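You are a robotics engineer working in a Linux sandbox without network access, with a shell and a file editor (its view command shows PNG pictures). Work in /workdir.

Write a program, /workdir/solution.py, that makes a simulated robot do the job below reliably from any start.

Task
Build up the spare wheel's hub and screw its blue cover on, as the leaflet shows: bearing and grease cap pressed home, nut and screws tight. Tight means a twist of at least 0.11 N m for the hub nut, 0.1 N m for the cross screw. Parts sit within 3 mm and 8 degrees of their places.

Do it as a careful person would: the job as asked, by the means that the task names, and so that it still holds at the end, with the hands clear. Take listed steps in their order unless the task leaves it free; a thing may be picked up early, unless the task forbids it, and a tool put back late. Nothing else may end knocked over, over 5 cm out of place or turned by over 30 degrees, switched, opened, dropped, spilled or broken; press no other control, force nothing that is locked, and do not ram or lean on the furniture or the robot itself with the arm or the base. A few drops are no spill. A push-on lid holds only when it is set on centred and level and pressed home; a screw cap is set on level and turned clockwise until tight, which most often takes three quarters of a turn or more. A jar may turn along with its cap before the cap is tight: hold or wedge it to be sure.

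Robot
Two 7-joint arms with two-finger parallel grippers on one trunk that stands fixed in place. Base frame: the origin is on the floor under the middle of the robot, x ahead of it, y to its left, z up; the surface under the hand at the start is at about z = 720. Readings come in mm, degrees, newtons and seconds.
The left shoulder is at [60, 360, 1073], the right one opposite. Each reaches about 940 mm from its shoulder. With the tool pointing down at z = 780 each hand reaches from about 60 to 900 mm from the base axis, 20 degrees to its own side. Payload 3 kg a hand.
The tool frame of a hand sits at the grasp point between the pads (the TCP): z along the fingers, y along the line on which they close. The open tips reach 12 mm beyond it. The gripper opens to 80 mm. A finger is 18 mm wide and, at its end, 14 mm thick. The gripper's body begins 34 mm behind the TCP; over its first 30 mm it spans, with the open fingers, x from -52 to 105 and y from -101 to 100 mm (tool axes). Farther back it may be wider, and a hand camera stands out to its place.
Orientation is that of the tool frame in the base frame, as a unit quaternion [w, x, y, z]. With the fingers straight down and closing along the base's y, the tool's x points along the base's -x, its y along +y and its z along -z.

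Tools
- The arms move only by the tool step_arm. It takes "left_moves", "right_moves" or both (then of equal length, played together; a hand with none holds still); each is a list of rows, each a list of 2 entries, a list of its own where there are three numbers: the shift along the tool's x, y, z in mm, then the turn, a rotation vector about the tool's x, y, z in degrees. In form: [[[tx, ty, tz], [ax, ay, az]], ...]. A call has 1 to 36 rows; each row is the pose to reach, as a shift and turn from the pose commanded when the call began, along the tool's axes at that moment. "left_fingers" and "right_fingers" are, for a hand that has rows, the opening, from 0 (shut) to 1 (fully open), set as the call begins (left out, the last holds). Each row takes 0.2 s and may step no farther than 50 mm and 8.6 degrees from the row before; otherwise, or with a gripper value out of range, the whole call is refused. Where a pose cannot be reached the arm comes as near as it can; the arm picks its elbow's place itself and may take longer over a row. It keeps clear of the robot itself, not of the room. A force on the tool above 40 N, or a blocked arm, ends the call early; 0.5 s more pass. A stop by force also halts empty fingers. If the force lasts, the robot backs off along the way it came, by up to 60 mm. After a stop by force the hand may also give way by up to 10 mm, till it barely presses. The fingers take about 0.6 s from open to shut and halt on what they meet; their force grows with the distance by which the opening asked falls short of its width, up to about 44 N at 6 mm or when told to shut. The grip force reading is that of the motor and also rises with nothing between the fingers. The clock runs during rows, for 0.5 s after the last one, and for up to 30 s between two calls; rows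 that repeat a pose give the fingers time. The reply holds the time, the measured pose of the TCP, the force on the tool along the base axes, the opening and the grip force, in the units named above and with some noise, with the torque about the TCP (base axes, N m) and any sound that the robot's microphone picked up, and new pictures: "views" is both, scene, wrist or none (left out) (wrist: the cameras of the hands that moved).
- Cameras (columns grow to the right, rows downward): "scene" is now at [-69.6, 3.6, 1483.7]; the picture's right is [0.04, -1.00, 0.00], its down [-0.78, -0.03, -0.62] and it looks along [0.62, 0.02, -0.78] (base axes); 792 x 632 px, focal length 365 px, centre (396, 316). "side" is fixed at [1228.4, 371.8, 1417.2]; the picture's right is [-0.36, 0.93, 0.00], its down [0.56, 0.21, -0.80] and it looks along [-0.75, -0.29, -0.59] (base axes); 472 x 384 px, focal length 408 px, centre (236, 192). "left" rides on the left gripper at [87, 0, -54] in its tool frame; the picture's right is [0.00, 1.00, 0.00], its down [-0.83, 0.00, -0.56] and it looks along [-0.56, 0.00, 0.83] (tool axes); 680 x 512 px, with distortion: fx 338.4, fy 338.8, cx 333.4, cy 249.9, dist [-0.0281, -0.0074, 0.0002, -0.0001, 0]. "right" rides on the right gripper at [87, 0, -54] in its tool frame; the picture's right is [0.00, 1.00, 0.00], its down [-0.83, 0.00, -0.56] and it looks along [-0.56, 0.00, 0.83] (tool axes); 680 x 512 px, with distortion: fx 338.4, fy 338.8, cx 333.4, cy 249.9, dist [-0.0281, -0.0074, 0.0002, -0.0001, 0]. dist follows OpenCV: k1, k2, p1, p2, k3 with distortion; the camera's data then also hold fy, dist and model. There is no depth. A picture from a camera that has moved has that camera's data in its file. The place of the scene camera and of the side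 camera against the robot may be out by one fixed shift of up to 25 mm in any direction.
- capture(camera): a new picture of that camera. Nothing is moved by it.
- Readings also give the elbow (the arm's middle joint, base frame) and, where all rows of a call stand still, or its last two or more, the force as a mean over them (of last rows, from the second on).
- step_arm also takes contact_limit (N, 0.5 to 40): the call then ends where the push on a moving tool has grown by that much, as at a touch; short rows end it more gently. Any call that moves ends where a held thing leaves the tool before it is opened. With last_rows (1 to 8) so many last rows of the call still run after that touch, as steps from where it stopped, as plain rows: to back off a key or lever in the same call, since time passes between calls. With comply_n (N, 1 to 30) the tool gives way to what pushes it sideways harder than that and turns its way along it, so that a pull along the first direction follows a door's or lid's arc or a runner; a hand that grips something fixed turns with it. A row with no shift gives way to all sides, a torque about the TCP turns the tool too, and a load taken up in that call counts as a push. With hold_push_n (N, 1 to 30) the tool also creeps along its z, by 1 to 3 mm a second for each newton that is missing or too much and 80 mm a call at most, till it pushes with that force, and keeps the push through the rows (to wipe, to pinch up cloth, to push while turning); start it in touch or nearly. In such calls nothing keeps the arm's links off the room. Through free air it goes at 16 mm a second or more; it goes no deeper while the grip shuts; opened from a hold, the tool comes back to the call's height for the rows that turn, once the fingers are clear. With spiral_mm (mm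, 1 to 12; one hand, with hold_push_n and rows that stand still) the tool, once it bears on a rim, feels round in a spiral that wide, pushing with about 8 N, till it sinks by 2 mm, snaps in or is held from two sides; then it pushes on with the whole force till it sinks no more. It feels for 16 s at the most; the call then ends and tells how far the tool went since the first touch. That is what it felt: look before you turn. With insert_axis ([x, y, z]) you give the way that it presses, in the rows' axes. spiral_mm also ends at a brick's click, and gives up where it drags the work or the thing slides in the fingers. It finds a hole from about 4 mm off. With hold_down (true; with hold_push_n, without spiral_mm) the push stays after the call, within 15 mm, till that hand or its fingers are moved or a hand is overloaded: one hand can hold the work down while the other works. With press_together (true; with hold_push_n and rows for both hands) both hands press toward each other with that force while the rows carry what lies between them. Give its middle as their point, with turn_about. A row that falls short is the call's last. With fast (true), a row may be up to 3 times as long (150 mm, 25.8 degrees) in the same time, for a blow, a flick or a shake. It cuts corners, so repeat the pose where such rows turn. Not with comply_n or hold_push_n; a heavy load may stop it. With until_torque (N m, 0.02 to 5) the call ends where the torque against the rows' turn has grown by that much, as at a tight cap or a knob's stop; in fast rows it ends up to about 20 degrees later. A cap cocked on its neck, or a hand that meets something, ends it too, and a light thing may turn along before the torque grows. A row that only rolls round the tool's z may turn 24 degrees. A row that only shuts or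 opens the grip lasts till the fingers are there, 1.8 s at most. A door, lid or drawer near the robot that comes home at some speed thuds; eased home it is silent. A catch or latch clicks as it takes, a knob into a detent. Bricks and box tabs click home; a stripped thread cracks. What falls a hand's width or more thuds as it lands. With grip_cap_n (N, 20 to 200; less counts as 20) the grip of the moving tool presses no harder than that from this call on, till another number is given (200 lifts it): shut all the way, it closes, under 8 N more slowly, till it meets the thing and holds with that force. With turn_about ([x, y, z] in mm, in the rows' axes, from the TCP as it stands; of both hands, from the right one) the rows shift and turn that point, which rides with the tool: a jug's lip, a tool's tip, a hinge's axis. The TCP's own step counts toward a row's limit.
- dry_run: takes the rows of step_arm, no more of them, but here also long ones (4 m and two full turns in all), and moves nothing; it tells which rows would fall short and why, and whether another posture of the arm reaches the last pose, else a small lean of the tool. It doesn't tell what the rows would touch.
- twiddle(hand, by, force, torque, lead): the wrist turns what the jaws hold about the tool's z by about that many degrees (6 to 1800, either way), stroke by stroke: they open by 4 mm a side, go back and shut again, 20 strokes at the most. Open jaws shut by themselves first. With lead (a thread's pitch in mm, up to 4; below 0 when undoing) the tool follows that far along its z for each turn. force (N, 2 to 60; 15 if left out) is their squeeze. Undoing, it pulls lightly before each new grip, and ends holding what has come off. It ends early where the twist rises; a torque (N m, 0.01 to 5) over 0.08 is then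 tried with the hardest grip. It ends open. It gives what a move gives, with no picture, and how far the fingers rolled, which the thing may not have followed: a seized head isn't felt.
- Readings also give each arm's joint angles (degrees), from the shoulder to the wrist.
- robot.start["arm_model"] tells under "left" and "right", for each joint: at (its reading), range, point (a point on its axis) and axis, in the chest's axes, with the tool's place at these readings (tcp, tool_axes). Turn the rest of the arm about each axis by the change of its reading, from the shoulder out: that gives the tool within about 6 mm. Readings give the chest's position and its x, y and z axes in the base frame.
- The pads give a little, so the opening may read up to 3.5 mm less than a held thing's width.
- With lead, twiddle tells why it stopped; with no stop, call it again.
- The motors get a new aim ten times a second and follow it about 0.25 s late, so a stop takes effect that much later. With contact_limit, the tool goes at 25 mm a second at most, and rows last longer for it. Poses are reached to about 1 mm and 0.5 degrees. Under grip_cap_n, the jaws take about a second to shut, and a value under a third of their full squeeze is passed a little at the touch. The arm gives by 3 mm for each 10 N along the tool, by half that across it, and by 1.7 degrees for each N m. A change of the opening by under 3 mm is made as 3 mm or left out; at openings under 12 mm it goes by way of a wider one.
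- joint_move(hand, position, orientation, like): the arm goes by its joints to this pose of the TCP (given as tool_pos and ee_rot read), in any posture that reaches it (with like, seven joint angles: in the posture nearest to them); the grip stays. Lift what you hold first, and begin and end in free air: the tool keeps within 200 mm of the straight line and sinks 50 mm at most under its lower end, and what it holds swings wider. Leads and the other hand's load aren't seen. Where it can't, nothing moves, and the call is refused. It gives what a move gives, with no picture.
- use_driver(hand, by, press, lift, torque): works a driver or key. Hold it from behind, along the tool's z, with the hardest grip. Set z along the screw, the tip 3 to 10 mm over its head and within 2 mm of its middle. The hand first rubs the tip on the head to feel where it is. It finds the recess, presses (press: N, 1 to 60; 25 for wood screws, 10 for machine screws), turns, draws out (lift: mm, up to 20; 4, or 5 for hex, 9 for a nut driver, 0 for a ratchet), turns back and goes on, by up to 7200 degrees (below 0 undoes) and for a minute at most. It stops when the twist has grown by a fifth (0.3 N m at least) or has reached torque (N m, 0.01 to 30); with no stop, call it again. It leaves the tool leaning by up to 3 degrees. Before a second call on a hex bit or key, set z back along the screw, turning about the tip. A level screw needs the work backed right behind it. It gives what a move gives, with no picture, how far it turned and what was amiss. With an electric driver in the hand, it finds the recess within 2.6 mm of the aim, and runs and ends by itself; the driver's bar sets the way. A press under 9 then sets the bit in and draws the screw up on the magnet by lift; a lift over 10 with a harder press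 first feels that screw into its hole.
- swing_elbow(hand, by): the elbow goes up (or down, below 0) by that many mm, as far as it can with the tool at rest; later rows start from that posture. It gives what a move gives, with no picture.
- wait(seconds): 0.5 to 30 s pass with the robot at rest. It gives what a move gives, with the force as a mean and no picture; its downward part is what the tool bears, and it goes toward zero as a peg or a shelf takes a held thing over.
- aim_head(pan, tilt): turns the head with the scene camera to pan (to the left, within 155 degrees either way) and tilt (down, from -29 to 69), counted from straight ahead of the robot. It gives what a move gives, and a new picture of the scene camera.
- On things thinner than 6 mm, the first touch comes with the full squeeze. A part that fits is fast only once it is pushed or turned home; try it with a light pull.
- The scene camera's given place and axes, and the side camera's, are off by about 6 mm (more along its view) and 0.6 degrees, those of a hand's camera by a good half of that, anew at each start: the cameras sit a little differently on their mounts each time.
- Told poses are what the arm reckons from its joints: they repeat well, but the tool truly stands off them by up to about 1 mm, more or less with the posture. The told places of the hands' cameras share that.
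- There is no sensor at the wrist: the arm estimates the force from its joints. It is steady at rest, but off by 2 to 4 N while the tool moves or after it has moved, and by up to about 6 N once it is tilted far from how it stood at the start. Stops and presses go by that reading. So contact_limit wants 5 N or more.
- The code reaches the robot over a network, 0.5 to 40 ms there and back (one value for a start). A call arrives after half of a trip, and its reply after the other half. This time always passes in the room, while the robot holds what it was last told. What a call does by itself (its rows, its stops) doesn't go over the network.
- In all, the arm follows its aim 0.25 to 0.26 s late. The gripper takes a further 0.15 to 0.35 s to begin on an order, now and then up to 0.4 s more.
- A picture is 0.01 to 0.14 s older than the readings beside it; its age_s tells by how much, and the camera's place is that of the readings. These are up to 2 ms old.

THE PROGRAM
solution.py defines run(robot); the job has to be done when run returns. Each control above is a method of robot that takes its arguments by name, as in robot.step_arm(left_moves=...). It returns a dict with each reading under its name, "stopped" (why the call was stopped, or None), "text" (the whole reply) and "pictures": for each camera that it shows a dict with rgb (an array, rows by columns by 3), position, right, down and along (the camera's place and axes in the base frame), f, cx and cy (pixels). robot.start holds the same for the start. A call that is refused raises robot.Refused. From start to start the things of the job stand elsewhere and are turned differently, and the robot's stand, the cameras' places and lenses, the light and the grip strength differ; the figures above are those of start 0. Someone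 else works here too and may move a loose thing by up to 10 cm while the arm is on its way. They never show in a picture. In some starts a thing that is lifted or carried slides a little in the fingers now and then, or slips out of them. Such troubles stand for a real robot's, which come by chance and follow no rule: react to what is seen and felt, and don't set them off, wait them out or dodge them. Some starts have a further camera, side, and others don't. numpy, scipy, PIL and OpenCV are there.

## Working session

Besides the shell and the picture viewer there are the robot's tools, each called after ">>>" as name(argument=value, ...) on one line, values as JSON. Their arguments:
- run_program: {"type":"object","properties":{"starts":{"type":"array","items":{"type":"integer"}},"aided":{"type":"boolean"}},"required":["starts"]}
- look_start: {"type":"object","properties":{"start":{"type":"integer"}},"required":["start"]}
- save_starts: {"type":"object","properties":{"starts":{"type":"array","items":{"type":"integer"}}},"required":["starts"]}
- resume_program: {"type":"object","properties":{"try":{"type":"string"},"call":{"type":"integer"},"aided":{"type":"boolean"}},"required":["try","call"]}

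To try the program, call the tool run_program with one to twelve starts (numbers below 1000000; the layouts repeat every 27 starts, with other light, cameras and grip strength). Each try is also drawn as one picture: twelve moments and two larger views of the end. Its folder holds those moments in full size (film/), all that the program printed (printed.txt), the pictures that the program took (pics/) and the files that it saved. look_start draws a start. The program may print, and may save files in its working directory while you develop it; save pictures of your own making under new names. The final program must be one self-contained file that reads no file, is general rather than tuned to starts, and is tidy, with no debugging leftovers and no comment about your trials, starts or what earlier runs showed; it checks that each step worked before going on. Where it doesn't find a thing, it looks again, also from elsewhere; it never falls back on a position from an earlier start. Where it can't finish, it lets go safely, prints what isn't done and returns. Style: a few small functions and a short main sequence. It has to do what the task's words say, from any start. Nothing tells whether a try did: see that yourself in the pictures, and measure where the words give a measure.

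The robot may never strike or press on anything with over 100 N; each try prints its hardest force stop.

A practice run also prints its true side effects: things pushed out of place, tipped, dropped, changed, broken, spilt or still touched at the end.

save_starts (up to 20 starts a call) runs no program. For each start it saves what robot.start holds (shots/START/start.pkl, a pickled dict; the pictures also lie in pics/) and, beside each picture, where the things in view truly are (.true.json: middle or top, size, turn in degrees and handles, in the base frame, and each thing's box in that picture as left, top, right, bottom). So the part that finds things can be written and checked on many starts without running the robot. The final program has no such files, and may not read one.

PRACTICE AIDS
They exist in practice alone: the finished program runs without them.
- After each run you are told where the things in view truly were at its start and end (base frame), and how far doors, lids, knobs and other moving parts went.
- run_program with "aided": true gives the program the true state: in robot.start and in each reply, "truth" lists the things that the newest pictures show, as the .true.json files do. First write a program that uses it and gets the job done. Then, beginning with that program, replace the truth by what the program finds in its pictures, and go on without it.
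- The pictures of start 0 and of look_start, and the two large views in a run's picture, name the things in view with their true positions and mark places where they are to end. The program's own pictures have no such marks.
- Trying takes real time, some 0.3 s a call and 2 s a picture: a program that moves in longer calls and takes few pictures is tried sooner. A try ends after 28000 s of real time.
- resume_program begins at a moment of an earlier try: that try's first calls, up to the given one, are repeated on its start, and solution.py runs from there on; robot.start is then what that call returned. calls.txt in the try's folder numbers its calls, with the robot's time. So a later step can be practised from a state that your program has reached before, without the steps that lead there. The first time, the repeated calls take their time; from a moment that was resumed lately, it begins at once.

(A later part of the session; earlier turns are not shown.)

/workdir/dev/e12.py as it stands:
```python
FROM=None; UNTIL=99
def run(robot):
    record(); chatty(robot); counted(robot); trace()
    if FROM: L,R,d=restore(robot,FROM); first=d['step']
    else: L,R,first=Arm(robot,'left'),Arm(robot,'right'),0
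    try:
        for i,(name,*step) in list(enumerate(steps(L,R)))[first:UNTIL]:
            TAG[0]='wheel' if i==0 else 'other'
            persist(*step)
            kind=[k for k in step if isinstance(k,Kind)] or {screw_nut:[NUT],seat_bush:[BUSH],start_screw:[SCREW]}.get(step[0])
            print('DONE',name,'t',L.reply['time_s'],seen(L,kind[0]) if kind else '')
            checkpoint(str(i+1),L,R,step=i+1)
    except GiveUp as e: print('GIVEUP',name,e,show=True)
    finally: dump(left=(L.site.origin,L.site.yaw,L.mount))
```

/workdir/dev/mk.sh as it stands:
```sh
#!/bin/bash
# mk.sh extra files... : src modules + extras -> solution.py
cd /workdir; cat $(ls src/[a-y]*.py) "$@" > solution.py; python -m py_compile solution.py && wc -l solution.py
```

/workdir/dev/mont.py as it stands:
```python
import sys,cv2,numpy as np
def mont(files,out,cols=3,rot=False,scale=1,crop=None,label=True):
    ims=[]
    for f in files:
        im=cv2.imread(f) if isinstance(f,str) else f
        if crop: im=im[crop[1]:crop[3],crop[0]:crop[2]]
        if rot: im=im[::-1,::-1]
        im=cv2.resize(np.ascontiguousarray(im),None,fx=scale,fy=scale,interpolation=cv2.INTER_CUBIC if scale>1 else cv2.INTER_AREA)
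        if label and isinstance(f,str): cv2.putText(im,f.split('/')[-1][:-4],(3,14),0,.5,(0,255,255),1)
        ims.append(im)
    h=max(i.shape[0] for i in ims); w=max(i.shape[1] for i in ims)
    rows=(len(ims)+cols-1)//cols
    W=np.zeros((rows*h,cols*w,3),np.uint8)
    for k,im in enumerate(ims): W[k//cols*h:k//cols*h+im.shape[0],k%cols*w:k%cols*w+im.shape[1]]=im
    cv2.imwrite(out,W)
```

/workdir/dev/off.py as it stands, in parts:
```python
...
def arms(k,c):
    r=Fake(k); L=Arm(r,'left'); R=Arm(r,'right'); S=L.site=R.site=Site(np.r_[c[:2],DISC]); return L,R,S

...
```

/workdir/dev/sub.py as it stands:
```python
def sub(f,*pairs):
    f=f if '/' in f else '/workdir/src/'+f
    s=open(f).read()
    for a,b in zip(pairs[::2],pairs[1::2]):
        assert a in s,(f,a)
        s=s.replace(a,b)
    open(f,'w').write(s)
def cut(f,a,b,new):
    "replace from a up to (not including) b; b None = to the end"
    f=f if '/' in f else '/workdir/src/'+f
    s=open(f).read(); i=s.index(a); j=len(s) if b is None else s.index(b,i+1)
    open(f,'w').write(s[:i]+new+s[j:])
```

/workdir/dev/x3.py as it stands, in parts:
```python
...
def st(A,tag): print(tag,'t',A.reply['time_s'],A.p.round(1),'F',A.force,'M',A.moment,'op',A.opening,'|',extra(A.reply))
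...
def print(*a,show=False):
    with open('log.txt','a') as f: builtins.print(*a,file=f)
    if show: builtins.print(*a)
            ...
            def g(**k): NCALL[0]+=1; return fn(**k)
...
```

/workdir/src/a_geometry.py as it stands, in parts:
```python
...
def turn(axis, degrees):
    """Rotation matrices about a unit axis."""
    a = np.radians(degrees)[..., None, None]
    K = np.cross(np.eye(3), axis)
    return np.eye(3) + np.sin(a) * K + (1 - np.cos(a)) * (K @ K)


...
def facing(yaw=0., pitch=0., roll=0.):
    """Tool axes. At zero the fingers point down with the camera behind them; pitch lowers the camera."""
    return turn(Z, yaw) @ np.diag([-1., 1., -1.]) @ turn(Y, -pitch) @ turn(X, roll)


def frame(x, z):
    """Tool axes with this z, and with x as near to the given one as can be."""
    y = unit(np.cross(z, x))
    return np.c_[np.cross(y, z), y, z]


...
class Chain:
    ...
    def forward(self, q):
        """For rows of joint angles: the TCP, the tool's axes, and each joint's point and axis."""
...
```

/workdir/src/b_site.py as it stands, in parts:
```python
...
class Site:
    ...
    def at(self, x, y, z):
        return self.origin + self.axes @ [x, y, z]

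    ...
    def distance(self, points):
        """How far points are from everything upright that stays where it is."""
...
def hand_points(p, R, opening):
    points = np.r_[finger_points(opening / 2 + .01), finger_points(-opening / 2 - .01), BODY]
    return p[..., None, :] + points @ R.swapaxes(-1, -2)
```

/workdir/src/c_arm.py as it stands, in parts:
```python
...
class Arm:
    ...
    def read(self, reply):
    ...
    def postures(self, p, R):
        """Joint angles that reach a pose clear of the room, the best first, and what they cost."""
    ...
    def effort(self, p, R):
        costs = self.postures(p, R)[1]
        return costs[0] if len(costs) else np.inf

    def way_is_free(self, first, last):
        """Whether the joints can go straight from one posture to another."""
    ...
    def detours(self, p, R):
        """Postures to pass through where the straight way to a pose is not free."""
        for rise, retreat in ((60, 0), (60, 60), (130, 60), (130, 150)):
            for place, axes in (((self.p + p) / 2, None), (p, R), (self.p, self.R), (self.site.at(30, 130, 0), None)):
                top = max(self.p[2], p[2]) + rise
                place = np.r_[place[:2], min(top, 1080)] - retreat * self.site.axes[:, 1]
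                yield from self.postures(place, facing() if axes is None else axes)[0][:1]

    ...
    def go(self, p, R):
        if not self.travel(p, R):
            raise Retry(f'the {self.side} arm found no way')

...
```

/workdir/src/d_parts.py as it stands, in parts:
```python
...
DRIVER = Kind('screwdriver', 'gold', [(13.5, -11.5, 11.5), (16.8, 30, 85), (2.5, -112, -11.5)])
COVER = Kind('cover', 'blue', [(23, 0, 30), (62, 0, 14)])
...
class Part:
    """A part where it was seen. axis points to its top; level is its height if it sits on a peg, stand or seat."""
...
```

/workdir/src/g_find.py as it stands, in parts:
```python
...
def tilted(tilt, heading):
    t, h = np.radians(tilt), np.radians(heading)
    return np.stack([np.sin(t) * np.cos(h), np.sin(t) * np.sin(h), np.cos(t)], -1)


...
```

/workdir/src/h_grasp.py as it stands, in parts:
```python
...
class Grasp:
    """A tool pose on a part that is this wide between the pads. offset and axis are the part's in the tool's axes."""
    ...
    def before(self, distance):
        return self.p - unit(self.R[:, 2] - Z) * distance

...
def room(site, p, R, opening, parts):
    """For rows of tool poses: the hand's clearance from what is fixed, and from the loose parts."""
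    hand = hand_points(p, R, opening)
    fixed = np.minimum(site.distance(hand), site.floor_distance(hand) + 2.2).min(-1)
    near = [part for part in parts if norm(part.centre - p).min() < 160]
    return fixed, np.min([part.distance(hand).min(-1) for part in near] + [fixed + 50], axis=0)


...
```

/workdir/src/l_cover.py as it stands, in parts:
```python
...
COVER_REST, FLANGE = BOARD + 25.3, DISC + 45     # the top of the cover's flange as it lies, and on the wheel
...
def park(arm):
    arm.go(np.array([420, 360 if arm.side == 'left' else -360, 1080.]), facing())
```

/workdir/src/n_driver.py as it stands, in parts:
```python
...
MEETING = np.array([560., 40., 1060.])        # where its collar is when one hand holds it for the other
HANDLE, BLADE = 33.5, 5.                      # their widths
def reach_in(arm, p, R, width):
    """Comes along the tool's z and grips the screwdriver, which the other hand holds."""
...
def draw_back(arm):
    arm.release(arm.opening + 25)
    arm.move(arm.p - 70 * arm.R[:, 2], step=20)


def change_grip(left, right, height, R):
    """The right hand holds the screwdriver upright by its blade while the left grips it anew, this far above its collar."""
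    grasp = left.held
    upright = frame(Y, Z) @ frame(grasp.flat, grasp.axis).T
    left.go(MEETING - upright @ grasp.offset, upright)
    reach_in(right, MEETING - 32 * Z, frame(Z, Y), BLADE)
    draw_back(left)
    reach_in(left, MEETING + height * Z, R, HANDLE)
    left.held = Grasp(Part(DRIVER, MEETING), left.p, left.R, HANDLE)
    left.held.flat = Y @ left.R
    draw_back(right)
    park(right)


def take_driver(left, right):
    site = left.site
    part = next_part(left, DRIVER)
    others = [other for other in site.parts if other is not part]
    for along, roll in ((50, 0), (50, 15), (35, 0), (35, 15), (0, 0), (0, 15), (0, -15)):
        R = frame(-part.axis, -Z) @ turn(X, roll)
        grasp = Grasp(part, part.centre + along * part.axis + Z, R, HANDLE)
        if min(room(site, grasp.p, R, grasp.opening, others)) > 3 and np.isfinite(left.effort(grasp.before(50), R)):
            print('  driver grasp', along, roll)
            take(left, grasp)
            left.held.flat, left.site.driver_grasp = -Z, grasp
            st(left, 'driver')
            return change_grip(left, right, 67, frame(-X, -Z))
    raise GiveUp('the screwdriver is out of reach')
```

```bash
cd /workdir; cat > dev/t8.py <<'E'
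exec(open('/workdir/dev/off.py').read())
L,R,S=arms(7,(437,65)); S.fitted=[Part(COVER,S.at(0,0,FLANGE))]; H=MEETING
S.parts=[Part(DRIVER,H)]; L.opening=58
for back in (70,90):
  for rad in (110,140):
    R1=frame(-Z,-Y); q1=L.postures(H+50*Z+back*Y,R1)[0][0]
    M=turn(X,45.)@R1; qm=L.postures(H+60*Z-rad*M[:,2],M)[0][0]
    def clear(a,b): p,Q,_,_=L.chain.forward(np.linspace(a,b,24)); return L.way_is_free(a,b),S.parts[0].distance(hand_points(p,Q,58)).min().round()
    print(back,rad,qm.round(),clear(q1,qm),[clear(qm,L.postures(H+(67+back)*Z,frame(s*X,-Z))[0][0]) for s in (1,-1)])
# carrying
for c in ((437,65),(587,65),(437,215),(537,165)):
    L,R,S=arms(7,c); S.fitted=[Part(COVER,S.at(0,0,FLANGE))]
    part=Part(DRIVER,S.at(-100,312,744.3),tilted(86.8,-90)); 
    for along,roll in ((50,0),(50,15),(35,0),(35,15),(0,0)):
        Q=frame(-part.axis,-Z)@turn(X,roll); g=Grasp(part,part.centre+along*part.axis+Z,Q,HANDLE)
        print(c,along,roll,np.round(room(S,g.p,Q,g.opening,[]),1),round(L.effort(g.p,Q),1),round(L.effort(g.before(50),Q),1),end=' | ')
        if np.isfinite(L.effort(g.before(45),Q)):
            L.held=g; L.opening=33; L.q=L.postures(g.before(45),Q)[0][0]; L.p,L.R=g.before(45),Q
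            up=frame(Y,Z)@frame(-Z,g.axis).T; q=L.postures(H-up@g.offset,up)[0][0]
            print(L.way_is_free(L.q,q),any(L.way_is_free(L.q,v) and L.way_is_free(v,q) for v in L.detours(H-up@g.offset,up)))
        else: print()
E
python dev/t8.py
```

```text
70 110 [  9.  -9.   5. 118.  49.  67. -95.] (np.True_, np.float64(32.0)) [(np.True_, np.float64(37.0)), (np.True_, np.float64(35.0))]
70 140 [ 19. -10.  -8. 116.  46.  70. -94.] (np.True_, np.float64(36.0)) [(np.True_, np.float64(41.0)), (np.True_, np.float64(41.0))]
90 110 [  9.  -9.   5. 118.  49.  67. -95.] (np.True_, np.float64(42.0)) [(np.True_, np.float64(48.0)), (np.True_, np.float64(44.0))]
90 140 [ 19. -10.  -8. 116.  46.  70. -94.] (np.True_, np.float64(49.0)) [(np.True_, np.float64(57.0)), (np.True_, np.float64(55.0))]
(437, 65) 50 0 [ 6.3 56.3] 3.5 2.8 | False False
(437, 65) 50 15 [-2.6 47.4] inf 1.5 | False False
(437, 65) 35 0 [ 5.5 55.5] 2.4 3.0 | False False
(437, 65) 35 15 [-3.4 46.6] 2.6 1.3 | False False
(437, 65) 0 0 [ 3.5 53.5] 1.8 4.3 | False False
(587, 65) 50 0 [ 6.3 56.3] 2.3 0.1 | False False
(587, 65) 50 15 [-2.6 47.4] inf 0.2 | False False
(587, 65) 35 0 [ 5.5 55.5] 1.3 0.1 | False True
(587, 65) 35 15 [-3.4 46.6] 1.4 0.0 | False True
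(587, 65) 0 0 [ 3.5 53.5] 0.6 0.1 | False True
(437, 215) 50 0 [ 6.3 56.3] 3.6 3.0 | False False
(437, 215) 50 15 [-2.6 47.4] inf 1.1 | False True
(437, 215) 35 0 [ 5.5 55.5] 2.4 3.1 | False True
(437, 215) 35 15 [-3.4 46.6] 2.0 0.7 | False True
(437, 215) 0 0 [ 3.5 53.5] 1.4 2.4 | False True
(537, 165) 50 0 [ 6.3 56.3] 2.7 0.7 | False True
(537, 165) 50 15 [-2.6 47.4] inf 0.2 | False True
(537, 165) 35 0 [ 5.5 55.5] 1.6 0.6 | False True
(537, 165) 35 15 [-3.4 46.6] 1.4 0.0 | False True
(537, 165) 0 0 [ 3.5 53.5] 0.8 0.5 | False True
```

```bash
cd /workdir; cat > /tmp/ed.py <<'E'
exec(open('/workdir/dev/sub.py').read())
cut('n_driver.py',"def change_grip(","def take_driver(",'''def change_grip(left, right, height, R):
    """The right hand holds the screwdriver upright by its blade while the left grips it anew, this far above its collar."""
    grasp, driver, slant = left.held, Part(DRIVER, MEETING), turn(X, 45.) @ frame(-Z, -Y)
    upright = frame(Y, Z) @ frame(grasp.flat, grasp.axis).T
    left.go(MEETING - upright @ grasp.offset, upright)
    reach_in(right, MEETING - 32 * Z, frame(-Z, Y), BLADE)
    draw_back(left)
    left.site.parts.append(driver)
    left.go(MEETING + 60 * Z - 140 * slant[:, 2], slant)
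    reach_in(left, MEETING + height * Z, R, HANDLE)
    left.site.parts.remove(driver)
    left.held = Grasp(driver, left.p, left.R, HANDLE)
    left.held.flat = Y @ left.R
    draw_back(right)
    park(right)


''')
sub('n_driver.py',"""            st(left, 'driver')
""","""            st(left, 'driver')
            left.go(site.at(30, 300, 980), facing(-90))
""")
E
python /tmp/ed.py; dev/mk.sh dev/x3.py dev/e12.py; free -m
```

```text
1491 solution.py
               total        used        free      shared  buff/cache   available
Mem:            3984         308        3574          13         321        3676
Swap:              0           0           0
```

>>> run_program(starts=[7,10,11,25,26,15], aided=true)

```text
start 7: the program ran to its end; ended at 589 s after 464 calls; force stops 0; side effects: none; picture: runs/039_start7/film.png
truly, at the start (base frame, mm): spacer middle [601.0, 540.0, 737.0], turned -175.0 degrees; dust seal middle [652.0, 560.0, 735.0], turned -30.0 degrees; axle washer middle [562.0, 495.0, 743.0], turned -90.0 degrees; rubber bush middle [491.0, 645.0, 737.0], turned 145.0 degrees; rubber bush middle [460.0, 591.0, 737.0], turned -167.0 degrees; rubber bush middle [487.0, 536.0, 737.0], turned -90.0 degrees; rubber bush middle [605.0, 492.0, 737.0], turned -37.0 degrees; blue cover middle [452.0, -150.0, 772.0], turned -90.0 degrees; ball bearing middle [666.0, 471.0, 737.0], turned 89.0 degrees; hub nut middle [562.0, 555.0, 737.0], turned -90.0 degrees; grease cap middle [589.0, 654.0, 751.0], turned 146.0 degrees; cross screw middle [394.0, 619.0, 736.0], turned 20.0 degrees; cross screw middle [394.0, 589.0, 736.0], turned -82.0 degrees; cross screw middle [432.0, 536.0, 743.0], turned -90.0 degrees; cross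 screw middle [432.0, 489.0, 743.0], turned -90.0 degrees; spare wheel middle [437.0, 215.0, 779.0], turned -90.0 degrees
truly, at the end (base frame, mm): spacer middle [437.0, 215.0, 798.0], turned -176.0 degrees; dust seal middle [438.0, 214.0, 797.0], turned -32.0 degrees; axle washer middle [437.0, 214.0, 805.0], turned -95.0 degrees; rubber bush middle [511.0, 142.0, 816.0], turned -177.0 degrees; rubber bush middle [364.0, 288.0, 816.0], turned 111.0 degrees; rubber bush middle [510.0, 289.0, 816.0], turned -4.0 degrees; rubber bush middle [364.0, 141.0, 816.0], turned -91.0 degrees; blue cover middle [437.0, 215.0, 837.0], turned -89.0 degrees; ball bearing middle [437.0, 215.0, 788.0], turned 94.0 degrees; hub nut middle [437.0, 215.0, 811.0], turned 14.0 degrees; grease cap middle [437.0, 215.0, 803.0], turned -113.0 degrees; cross screw middle [394.0, 620.0, 736.0], turned 76.0 degrees; cross screw middle [395.0, 589.0, 736.0], turned -27.0 degrees; cross screw middle [432.0, 536.0, 743.0], turned -90.0 degrees; cross screw middle [432.0, 489.0, 743.0], turned -90.0 degrees; spare wheel middle [437.0, 215.0, 779.0], turned -90.0 degrees
GIVEUP fit the cover the cover was not found

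start 10: the program ran to its end; ended at 594 s after 402 calls; force stops 1, the hardest at 40 N; side effects: none; picture: runs/039_start10/film.png
truly, at the start (base frame, mm): spacer middle [647.0, 504.0, 737.0], turned 95.0 degrees; dust seal middle [661.0, 574.0, 735.0], turned -71.0 degrees; axle washer middle [562.0, 445.0, 743.0], turned -90.0 degrees; rubber bush middle [611.0, 616.0, 737.0], turned 18.0 degrees; rubber bush middle [491.0, 545.0, 737.0], turned -131.0 degrees; rubber bush middle [487.0, 486.0, 737.0], turned -90.0 degrees; rubber bush middle [487.0, 439.0, 737.0], turned -90.0 degrees; blue cover middle [452.0, -200.0, 772.0], turned -90.0 degrees; ball bearing middle [630.0, 421.0, 737.0], turned 48.0 degrees; hub nut middle [547.0, 490.0, 737.0], turned -68.0 degrees; grease cap middle [554.0, 575.0, 751.0], turned -90.0 degrees; cross screw middle [390.0, 514.0, 736.0], turned 75.0 degrees; cross screw middle [424.0, 604.0, 736.0], turned -167.0 degrees; cross screw middle [432.0, 486.0, 743.0], turned -90.0 degrees; cross screw middle [432.0, 439.0, 743.0], turned -90.0 degrees; cross screwdriver middle [337.0, 490.0, 747.0], turned 90.0 degrees
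truly, at the end (base frame, mm): spacer middle [437.0, 165.0, 798.0], turned 98.0 degrees; dust seal middle [437.0, 164.0, 797.0], turned -106.0 degrees; axle washer middle [437.0, 165.0, 805.0], turned -90.0 degrees; rubber bush middle [363.0, 239.0, 816.0], turned 64.0 degrees; rubber bush middle [511.0, 239.0, 816.0], turned 163.0 degrees; rubber bush middle [364.0, 92.0, 816.0], turned -75.0 degrees; rubber bush middle [511.0, 91.0, 816.0], turned -28.0 degrees; blue cover middle [436.0, 165.0, 837.0], turned -91.0 degrees; ball bearing middle [437.0, 165.0, 788.0], turned 53.0 degrees; hub nut middle [437.0, 165.0, 811.0], turned 147.0 degrees; grease cap middle [437.0, 165.0, 803.0], turned -120.0 degrees; cross screw middle [389.0, 514.0, 736.0], turned 130.0 degrees; cross screw middle [424.0, 605.0, 736.0], turned 138.0 degrees; cross screw middle [432.0, 486.0, 743.0], turned -90.0 degrees; cross screw middle [432.0, 439.0, 743.0], turned -90.0 degrees; spare wheel middle [437.0, 165.0, 779.0], turned -90.0 degrees
GIVEUP fit the cover the cover was not found

start 11: the program ran to its end; ended at 132 s after 83 calls; force stops 1, the hardest at 40 N; side effects: none; picture: runs/039_start11/film.png
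truly, at the start (base frame, mm): spacer middle [750.0, 367.0, 725.0], turned -167.0 degrees; dust seal middle [688.0, 556.0, 735.0], turned -106.0 degrees; axle washer middle [612.0, 395.0, 743.0], turned -90.0 degrees; rubber bush middle [534.0, 568.0, 737.0], turned -145.0 degrees; rubber bush middle [564.0, 490.0, 737.0], turned 111.0 degrees; rubber bush middle [576.0, 451.0, 737.0], turned -8.0 degrees; rubber bush middle [730.0, 431.0, 725.0], turned -55.0 degrees; blue cover middle [502.0, -250.0, 772.0], turned -90.0 degrees; ball bearing middle [672.0, 395.0, 737.0], turned -90.0 degrees; hub nut middle [582.0, 357.0, 737.0], turned -170.0 degrees; grease cap middle [481.0, 571.0, 751.0], turned 2.0 degrees; cross screw middle [456.0, 479.0, 736.0], turned -69.0 degrees; cross screw middle [482.0, 483.0, 743.0], turned -90.0 degrees; cross screw middle [482.0, 436.0, 743.0], turned -90.0 degrees; cross screw middle [482.0, 389.0, 743.0], turned -90.0 degrees; spare wheel middle [487.0, 115.0, 779.0], turned -90.0 degrees
truly, at the end (base frame, mm): spacer middle [796.0, 279.0, 725.0], turned -167.0 degrees; dust seal middle [688.0, 556.0, 735.0], turned -106.0 degrees; axle washer middle [612.0, 395.0, 743.0], turned -90.0 degrees; rubber bush middle [534.0, 568.0, 737.0], turned -145.0 degrees; rubber bush middle [564.0, 490.0, 737.0], turned 111.0 degrees; rubber bush middle [576.0, 451.0, 737.0], turned -8.0 degrees; rubber bush middle [730.0, 431.0, 725.0], turned -55.0 degrees; blue cover middle [502.0, -250.0, 772.0], turned -90.0 degrees; ball bearing middle [487.0, 115.0, 788.0], turned -91.0 degrees; hub nut middle [582.0, 357.0, 737.0], turned -170.0 degrees; grease cap middle [481.0, 571.0, 751.0], turned 2.0 degrees; cross screw middle [482.0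, 483.0, 743.0], turned -90.0 degrees; cross screw middle [482.0, 436.0, 743.0], turned -90.0 degrees; cross screw middle [482.0, 389.0, 743.0], turned -90.0 degrees; leaflet middle [844.0, 7.0, 853.0], turned -86.0 degrees; spare wheel middle [487.0, 115.0, 779.0], turned -90.0 degrees
GIVEUP put the spacer on the spacer is out of reach

start 25: the program ran to its end; ended at 651 s after 423 calls; force stops 1, the hardest at 40 N; side effects: none; picture: runs/039_start25/film.png
truly, at the start (base frame, mm): spacer middle [672.0, 405.0, 737.0], turned -90.0 degrees; dust seal middle [589.0, 414.0, 735.0], turned -79.0 degrees; axle washer middle [612.0, 345.0, 743.0], turned -90.0 degrees; rubber bush middle [431.0, 476.0, 737.0], turned -106.0 degrees; rubber bush middle [633.0, 418.0, 737.0], turned -148.0 degrees; rubber bush middle [537.0, 386.0, 737.0], turned -90.0 degrees; rubber bush middle [727.0, 399.0, 725.0], turned -166.0 degrees; blue cover middle [502.0, -300.0, 772.0], turned -90.0 degrees; ball bearing middle [704.0, 350.0, 737.0], turned -121.0 degrees; hub nut middle [776.0, 410.0, 725.0], turned -130.0 degrees; grease cap middle [602.0, 524.0, 751.0], turned -107.0 degrees; cross screw middle [459.0, 441.0, 736.0], turned 66.0 degrees; cross screw middle [505.0, 485.0, 736.0], turned 174.0 degrees; cross screw middle [452.0, 403.0, 736.0], turned -125.0 degrees; cross screw middle [482.0, 339.0, 743.0], turned -90.0 degrees; cross screwdriver middle [387.0, 390.0, 747.0], turned 90.0 degrees
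truly, at the end (base frame, mm): spacer middle [487.0, 65.0, 798.0], turned -95.0 degrees; dust seal middle [486.0, 65.0, 797.0], turned -75.0 degrees; axle washer middle [487.0, 65.0, 805.0], turned -85.0 degrees; rubber bush middle [414.0, -9.0, 816.0], turned -131.0 degrees; rubber bush middle [560.0, 138.0, 816.0], turned 168.0 degrees; rubber bush middle [560.0, -9.0, 816.0], turned -178.0 degrees; rubber bush middle [413.0, 138.0, 816.0], turned 155.0 degrees; blue cover middle [487.0, 65.0, 837.0], turned -90.0 degrees; ball bearing middle [487.0, 65.0, 788.0], turned -151.0 degrees; hub nut middle [487.0, 65.0, 811.0], turned 15.0 degrees; grease cap middle [487.0, 65.0, 803.0], turned -37.0 degrees; cross screw middle [458.0, 441.0, 736.0], turned 121.0 degrees; cross screw middle [505.0, 486.0, 736.0], turned 118.0 degrees; cross screw middle [451.0, 404.0, 736.0], turned 180.0 degrees; cross screw middle [482.0, 339.0, 743.0], turned -90.0 degrees; spare wheel middle [487.0, 65.0, 779.0], turned -90.0 degrees
GIVEUP fit the cover the cover was not found

start 26: the program ran to its end; ended at 667 s after 397 calls; force stops 3, the hardest at 40 N; side effects: fw wheel is still touched; picture: runs/039_start26/film.png
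truly, at the start (base frame, mm): spacer middle [665.0, 370.0, 737.0], turned -3.0 degrees; dust seal middle [622.0, 562.0, 735.0], turned 47.0 degrees; axle washer middle [562.0, 395.0, 743.0], turned -90.0 degrees; rubber bush middle [401.0, 538.0, 737.0], turned 56.0 degrees; rubber bush middle [651.0, 511.0, 737.0], turned -150.0 degrees; rubber bush middle [608.0, 353.0, 737.0], turned 90.0 degrees; rubber bush middle [577.0, 428.0, 737.0], turned 177.0 degrees; blue cover middle [452.0, -250.0, 772.0], turned -90.0 degrees; ball bearing middle [720.0, 423.0, 725.0], turned 126.0 degrees; hub nut middle [662.0, 424.0, 737.0], turned 169.0 degrees; grease cap middle [554.0, 525.0, 751.0], turned -90.0 degrees; cross screw middle [480.0, 524.0, 736.0], turned 43.0 degrees; cross screw middle [400.0, 480.0, 736.0], turned -8.0 degrees; cross screw middle [432.0, 436.0, 743.0], turned -90.0 degrees; cross screw middle [390.0, 451.0, 736.0], turned 180.0 degrees; spare wheel middle [437.0, 115.0, 779.0], turned -90.0 degrees
truly, at the end (base frame, mm): spacer middle [437.0, 116.0, 798.0], turned -12.0 degrees; dust seal middle [437.0, 116.0, 797.0], turned 134.0 degrees; axle washer middle [437.0, 115.0, 805.0], turned -93.0 degrees; rubber bush middle [401.0, 538.0, 737.0], turned 56.0 degrees; rubber bush middle [651.0, 511.0, 737.0], turned -150.0 degrees; rubber bush middle [608.0, 353.0, 737.0], turned 90.0 degrees; rubber bush middle [577.0, 428.0, 737.0], turned 177.0 degrees; blue cover middle [452.0, -250.0, 772.0], turned -90.0 degrees; ball bearing middle [437.0, 115.0, 788.0], turned 106.0 degrees; hub nut middle [332.0, 117.0, 789.0], turned 105.0 degrees; grease cap middle [554.0, 525.0, 751.0], turned -90.0 degrees; cross screw middle [479.0, 525.0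, 736.0], turned 99.0 degrees; cross screw middle [400.0, 481.0, 736.0], turned 47.0 degrees; cross screw middle [432.0, 436.0, 743.0], turned -90.0 degrees; spare wheel middle [437.0, 115.0, 779.0], turned -90.0 degrees; wheel board middle [432.0, 95.0, 738.0], turned -90.0 degrees
GIVEUP tighten the hub nut the hub nut does not get tight

start 15: the program ran to its end; ended at 553 s after 337 calls; force stops 1, the hardest at 40 N; side effects: fw bush1 is still touched; picture: runs/039_start15/film.png
truly, at the start (base frame, mm): spacer middle [684.0, 432.0, 725.0], turned -111.0 degrees; dust seal middle [647.0, 506.0, 735.0], turned -19.0 degrees; axle washer middle [562.0, 395.0, 743.0], turned -90.0 degrees; rubber bush middle [449.0, 463.0, 737.0], turned -78.0 degrees; rubber bush middle [414.0, 574.0, 737.0], turned 179.0 degrees; rubber bush middle [598.0, 410.0, 737.0], turned -165.0 degrees; rubber bush middle [631.0, 423.0, 737.0], turned -2.0 degrees; blue cover middle [452.0, -250.0, 772.0], turned -90.0 degrees; ball bearing middle [650.0, 376.0, 737.0], turned -130.0 degrees; hub nut middle [597.0, 454.0, 737.0], turned 114.0 degrees; grease cap middle [568.0, 560.0, 751.0], turned -49.0 degrees; cross screw middle [405.0, 489.0, 736.0], turned -25.0 degrees; cross screw middle [495.0, 481.0, 736.0], turned -148.0 degrees; cross screw middle [396.0, 457.0, 736.0], turned -10.0 degrees; cross screw middle [432.0, 389.0, 743.0], turned -90.0 degrees; spare wheel middle [437.0, 115.0, 779.0], turned -90.0 degrees
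truly, at the end (base frame, mm): spacer middle [437.0, 115.0, 798.0], turned -112.0 degrees; dust seal middle [438.0, 115.0, 797.0], turned -41.0 degrees; axle washer middle [437.0, 115.0, 805.0], turned -91.0 degrees; rubber bush middle [449.0, 463.0, 737.0], turned -78.0 degrees; rubber bush middle [410.0, 566.0, 947.0], turned 178.0 degrees; rubber bush middle [510.0, 188.0, 816.0], turned -142.0 degrees; rubber bush middle [511.0, 42.0, 816.0], turned -78.0 degrees; blue cover middle [452.0, -250.0, 772.0], turned -90.0 degrees; ball bearing middle [437.0, 115.0, 788.0], turned -138.0 degrees; hub nut middle [437.0, 115.0, 811.0], turned 62.0 degrees; grease cap middle [437.0, 115.0, 803.0], turned 76.0 degrees; cross screw middle [405.0, 490.0, 736.0], turned 30.0 degrees; cross screw middle [496.0, 480.0, 736.0], turned -93.0 degrees; cross screw middle [396.0, 458.0, 736.0], turned 46.0 degrees; cross screwdriver middle [337.0, 440.0, 747.0], turned 90.0 degrees; old engine middle [586.0, -706.0, 852.0], turned -90.0 degrees
GIVEUP seat bush 3 it went wrong too often
```

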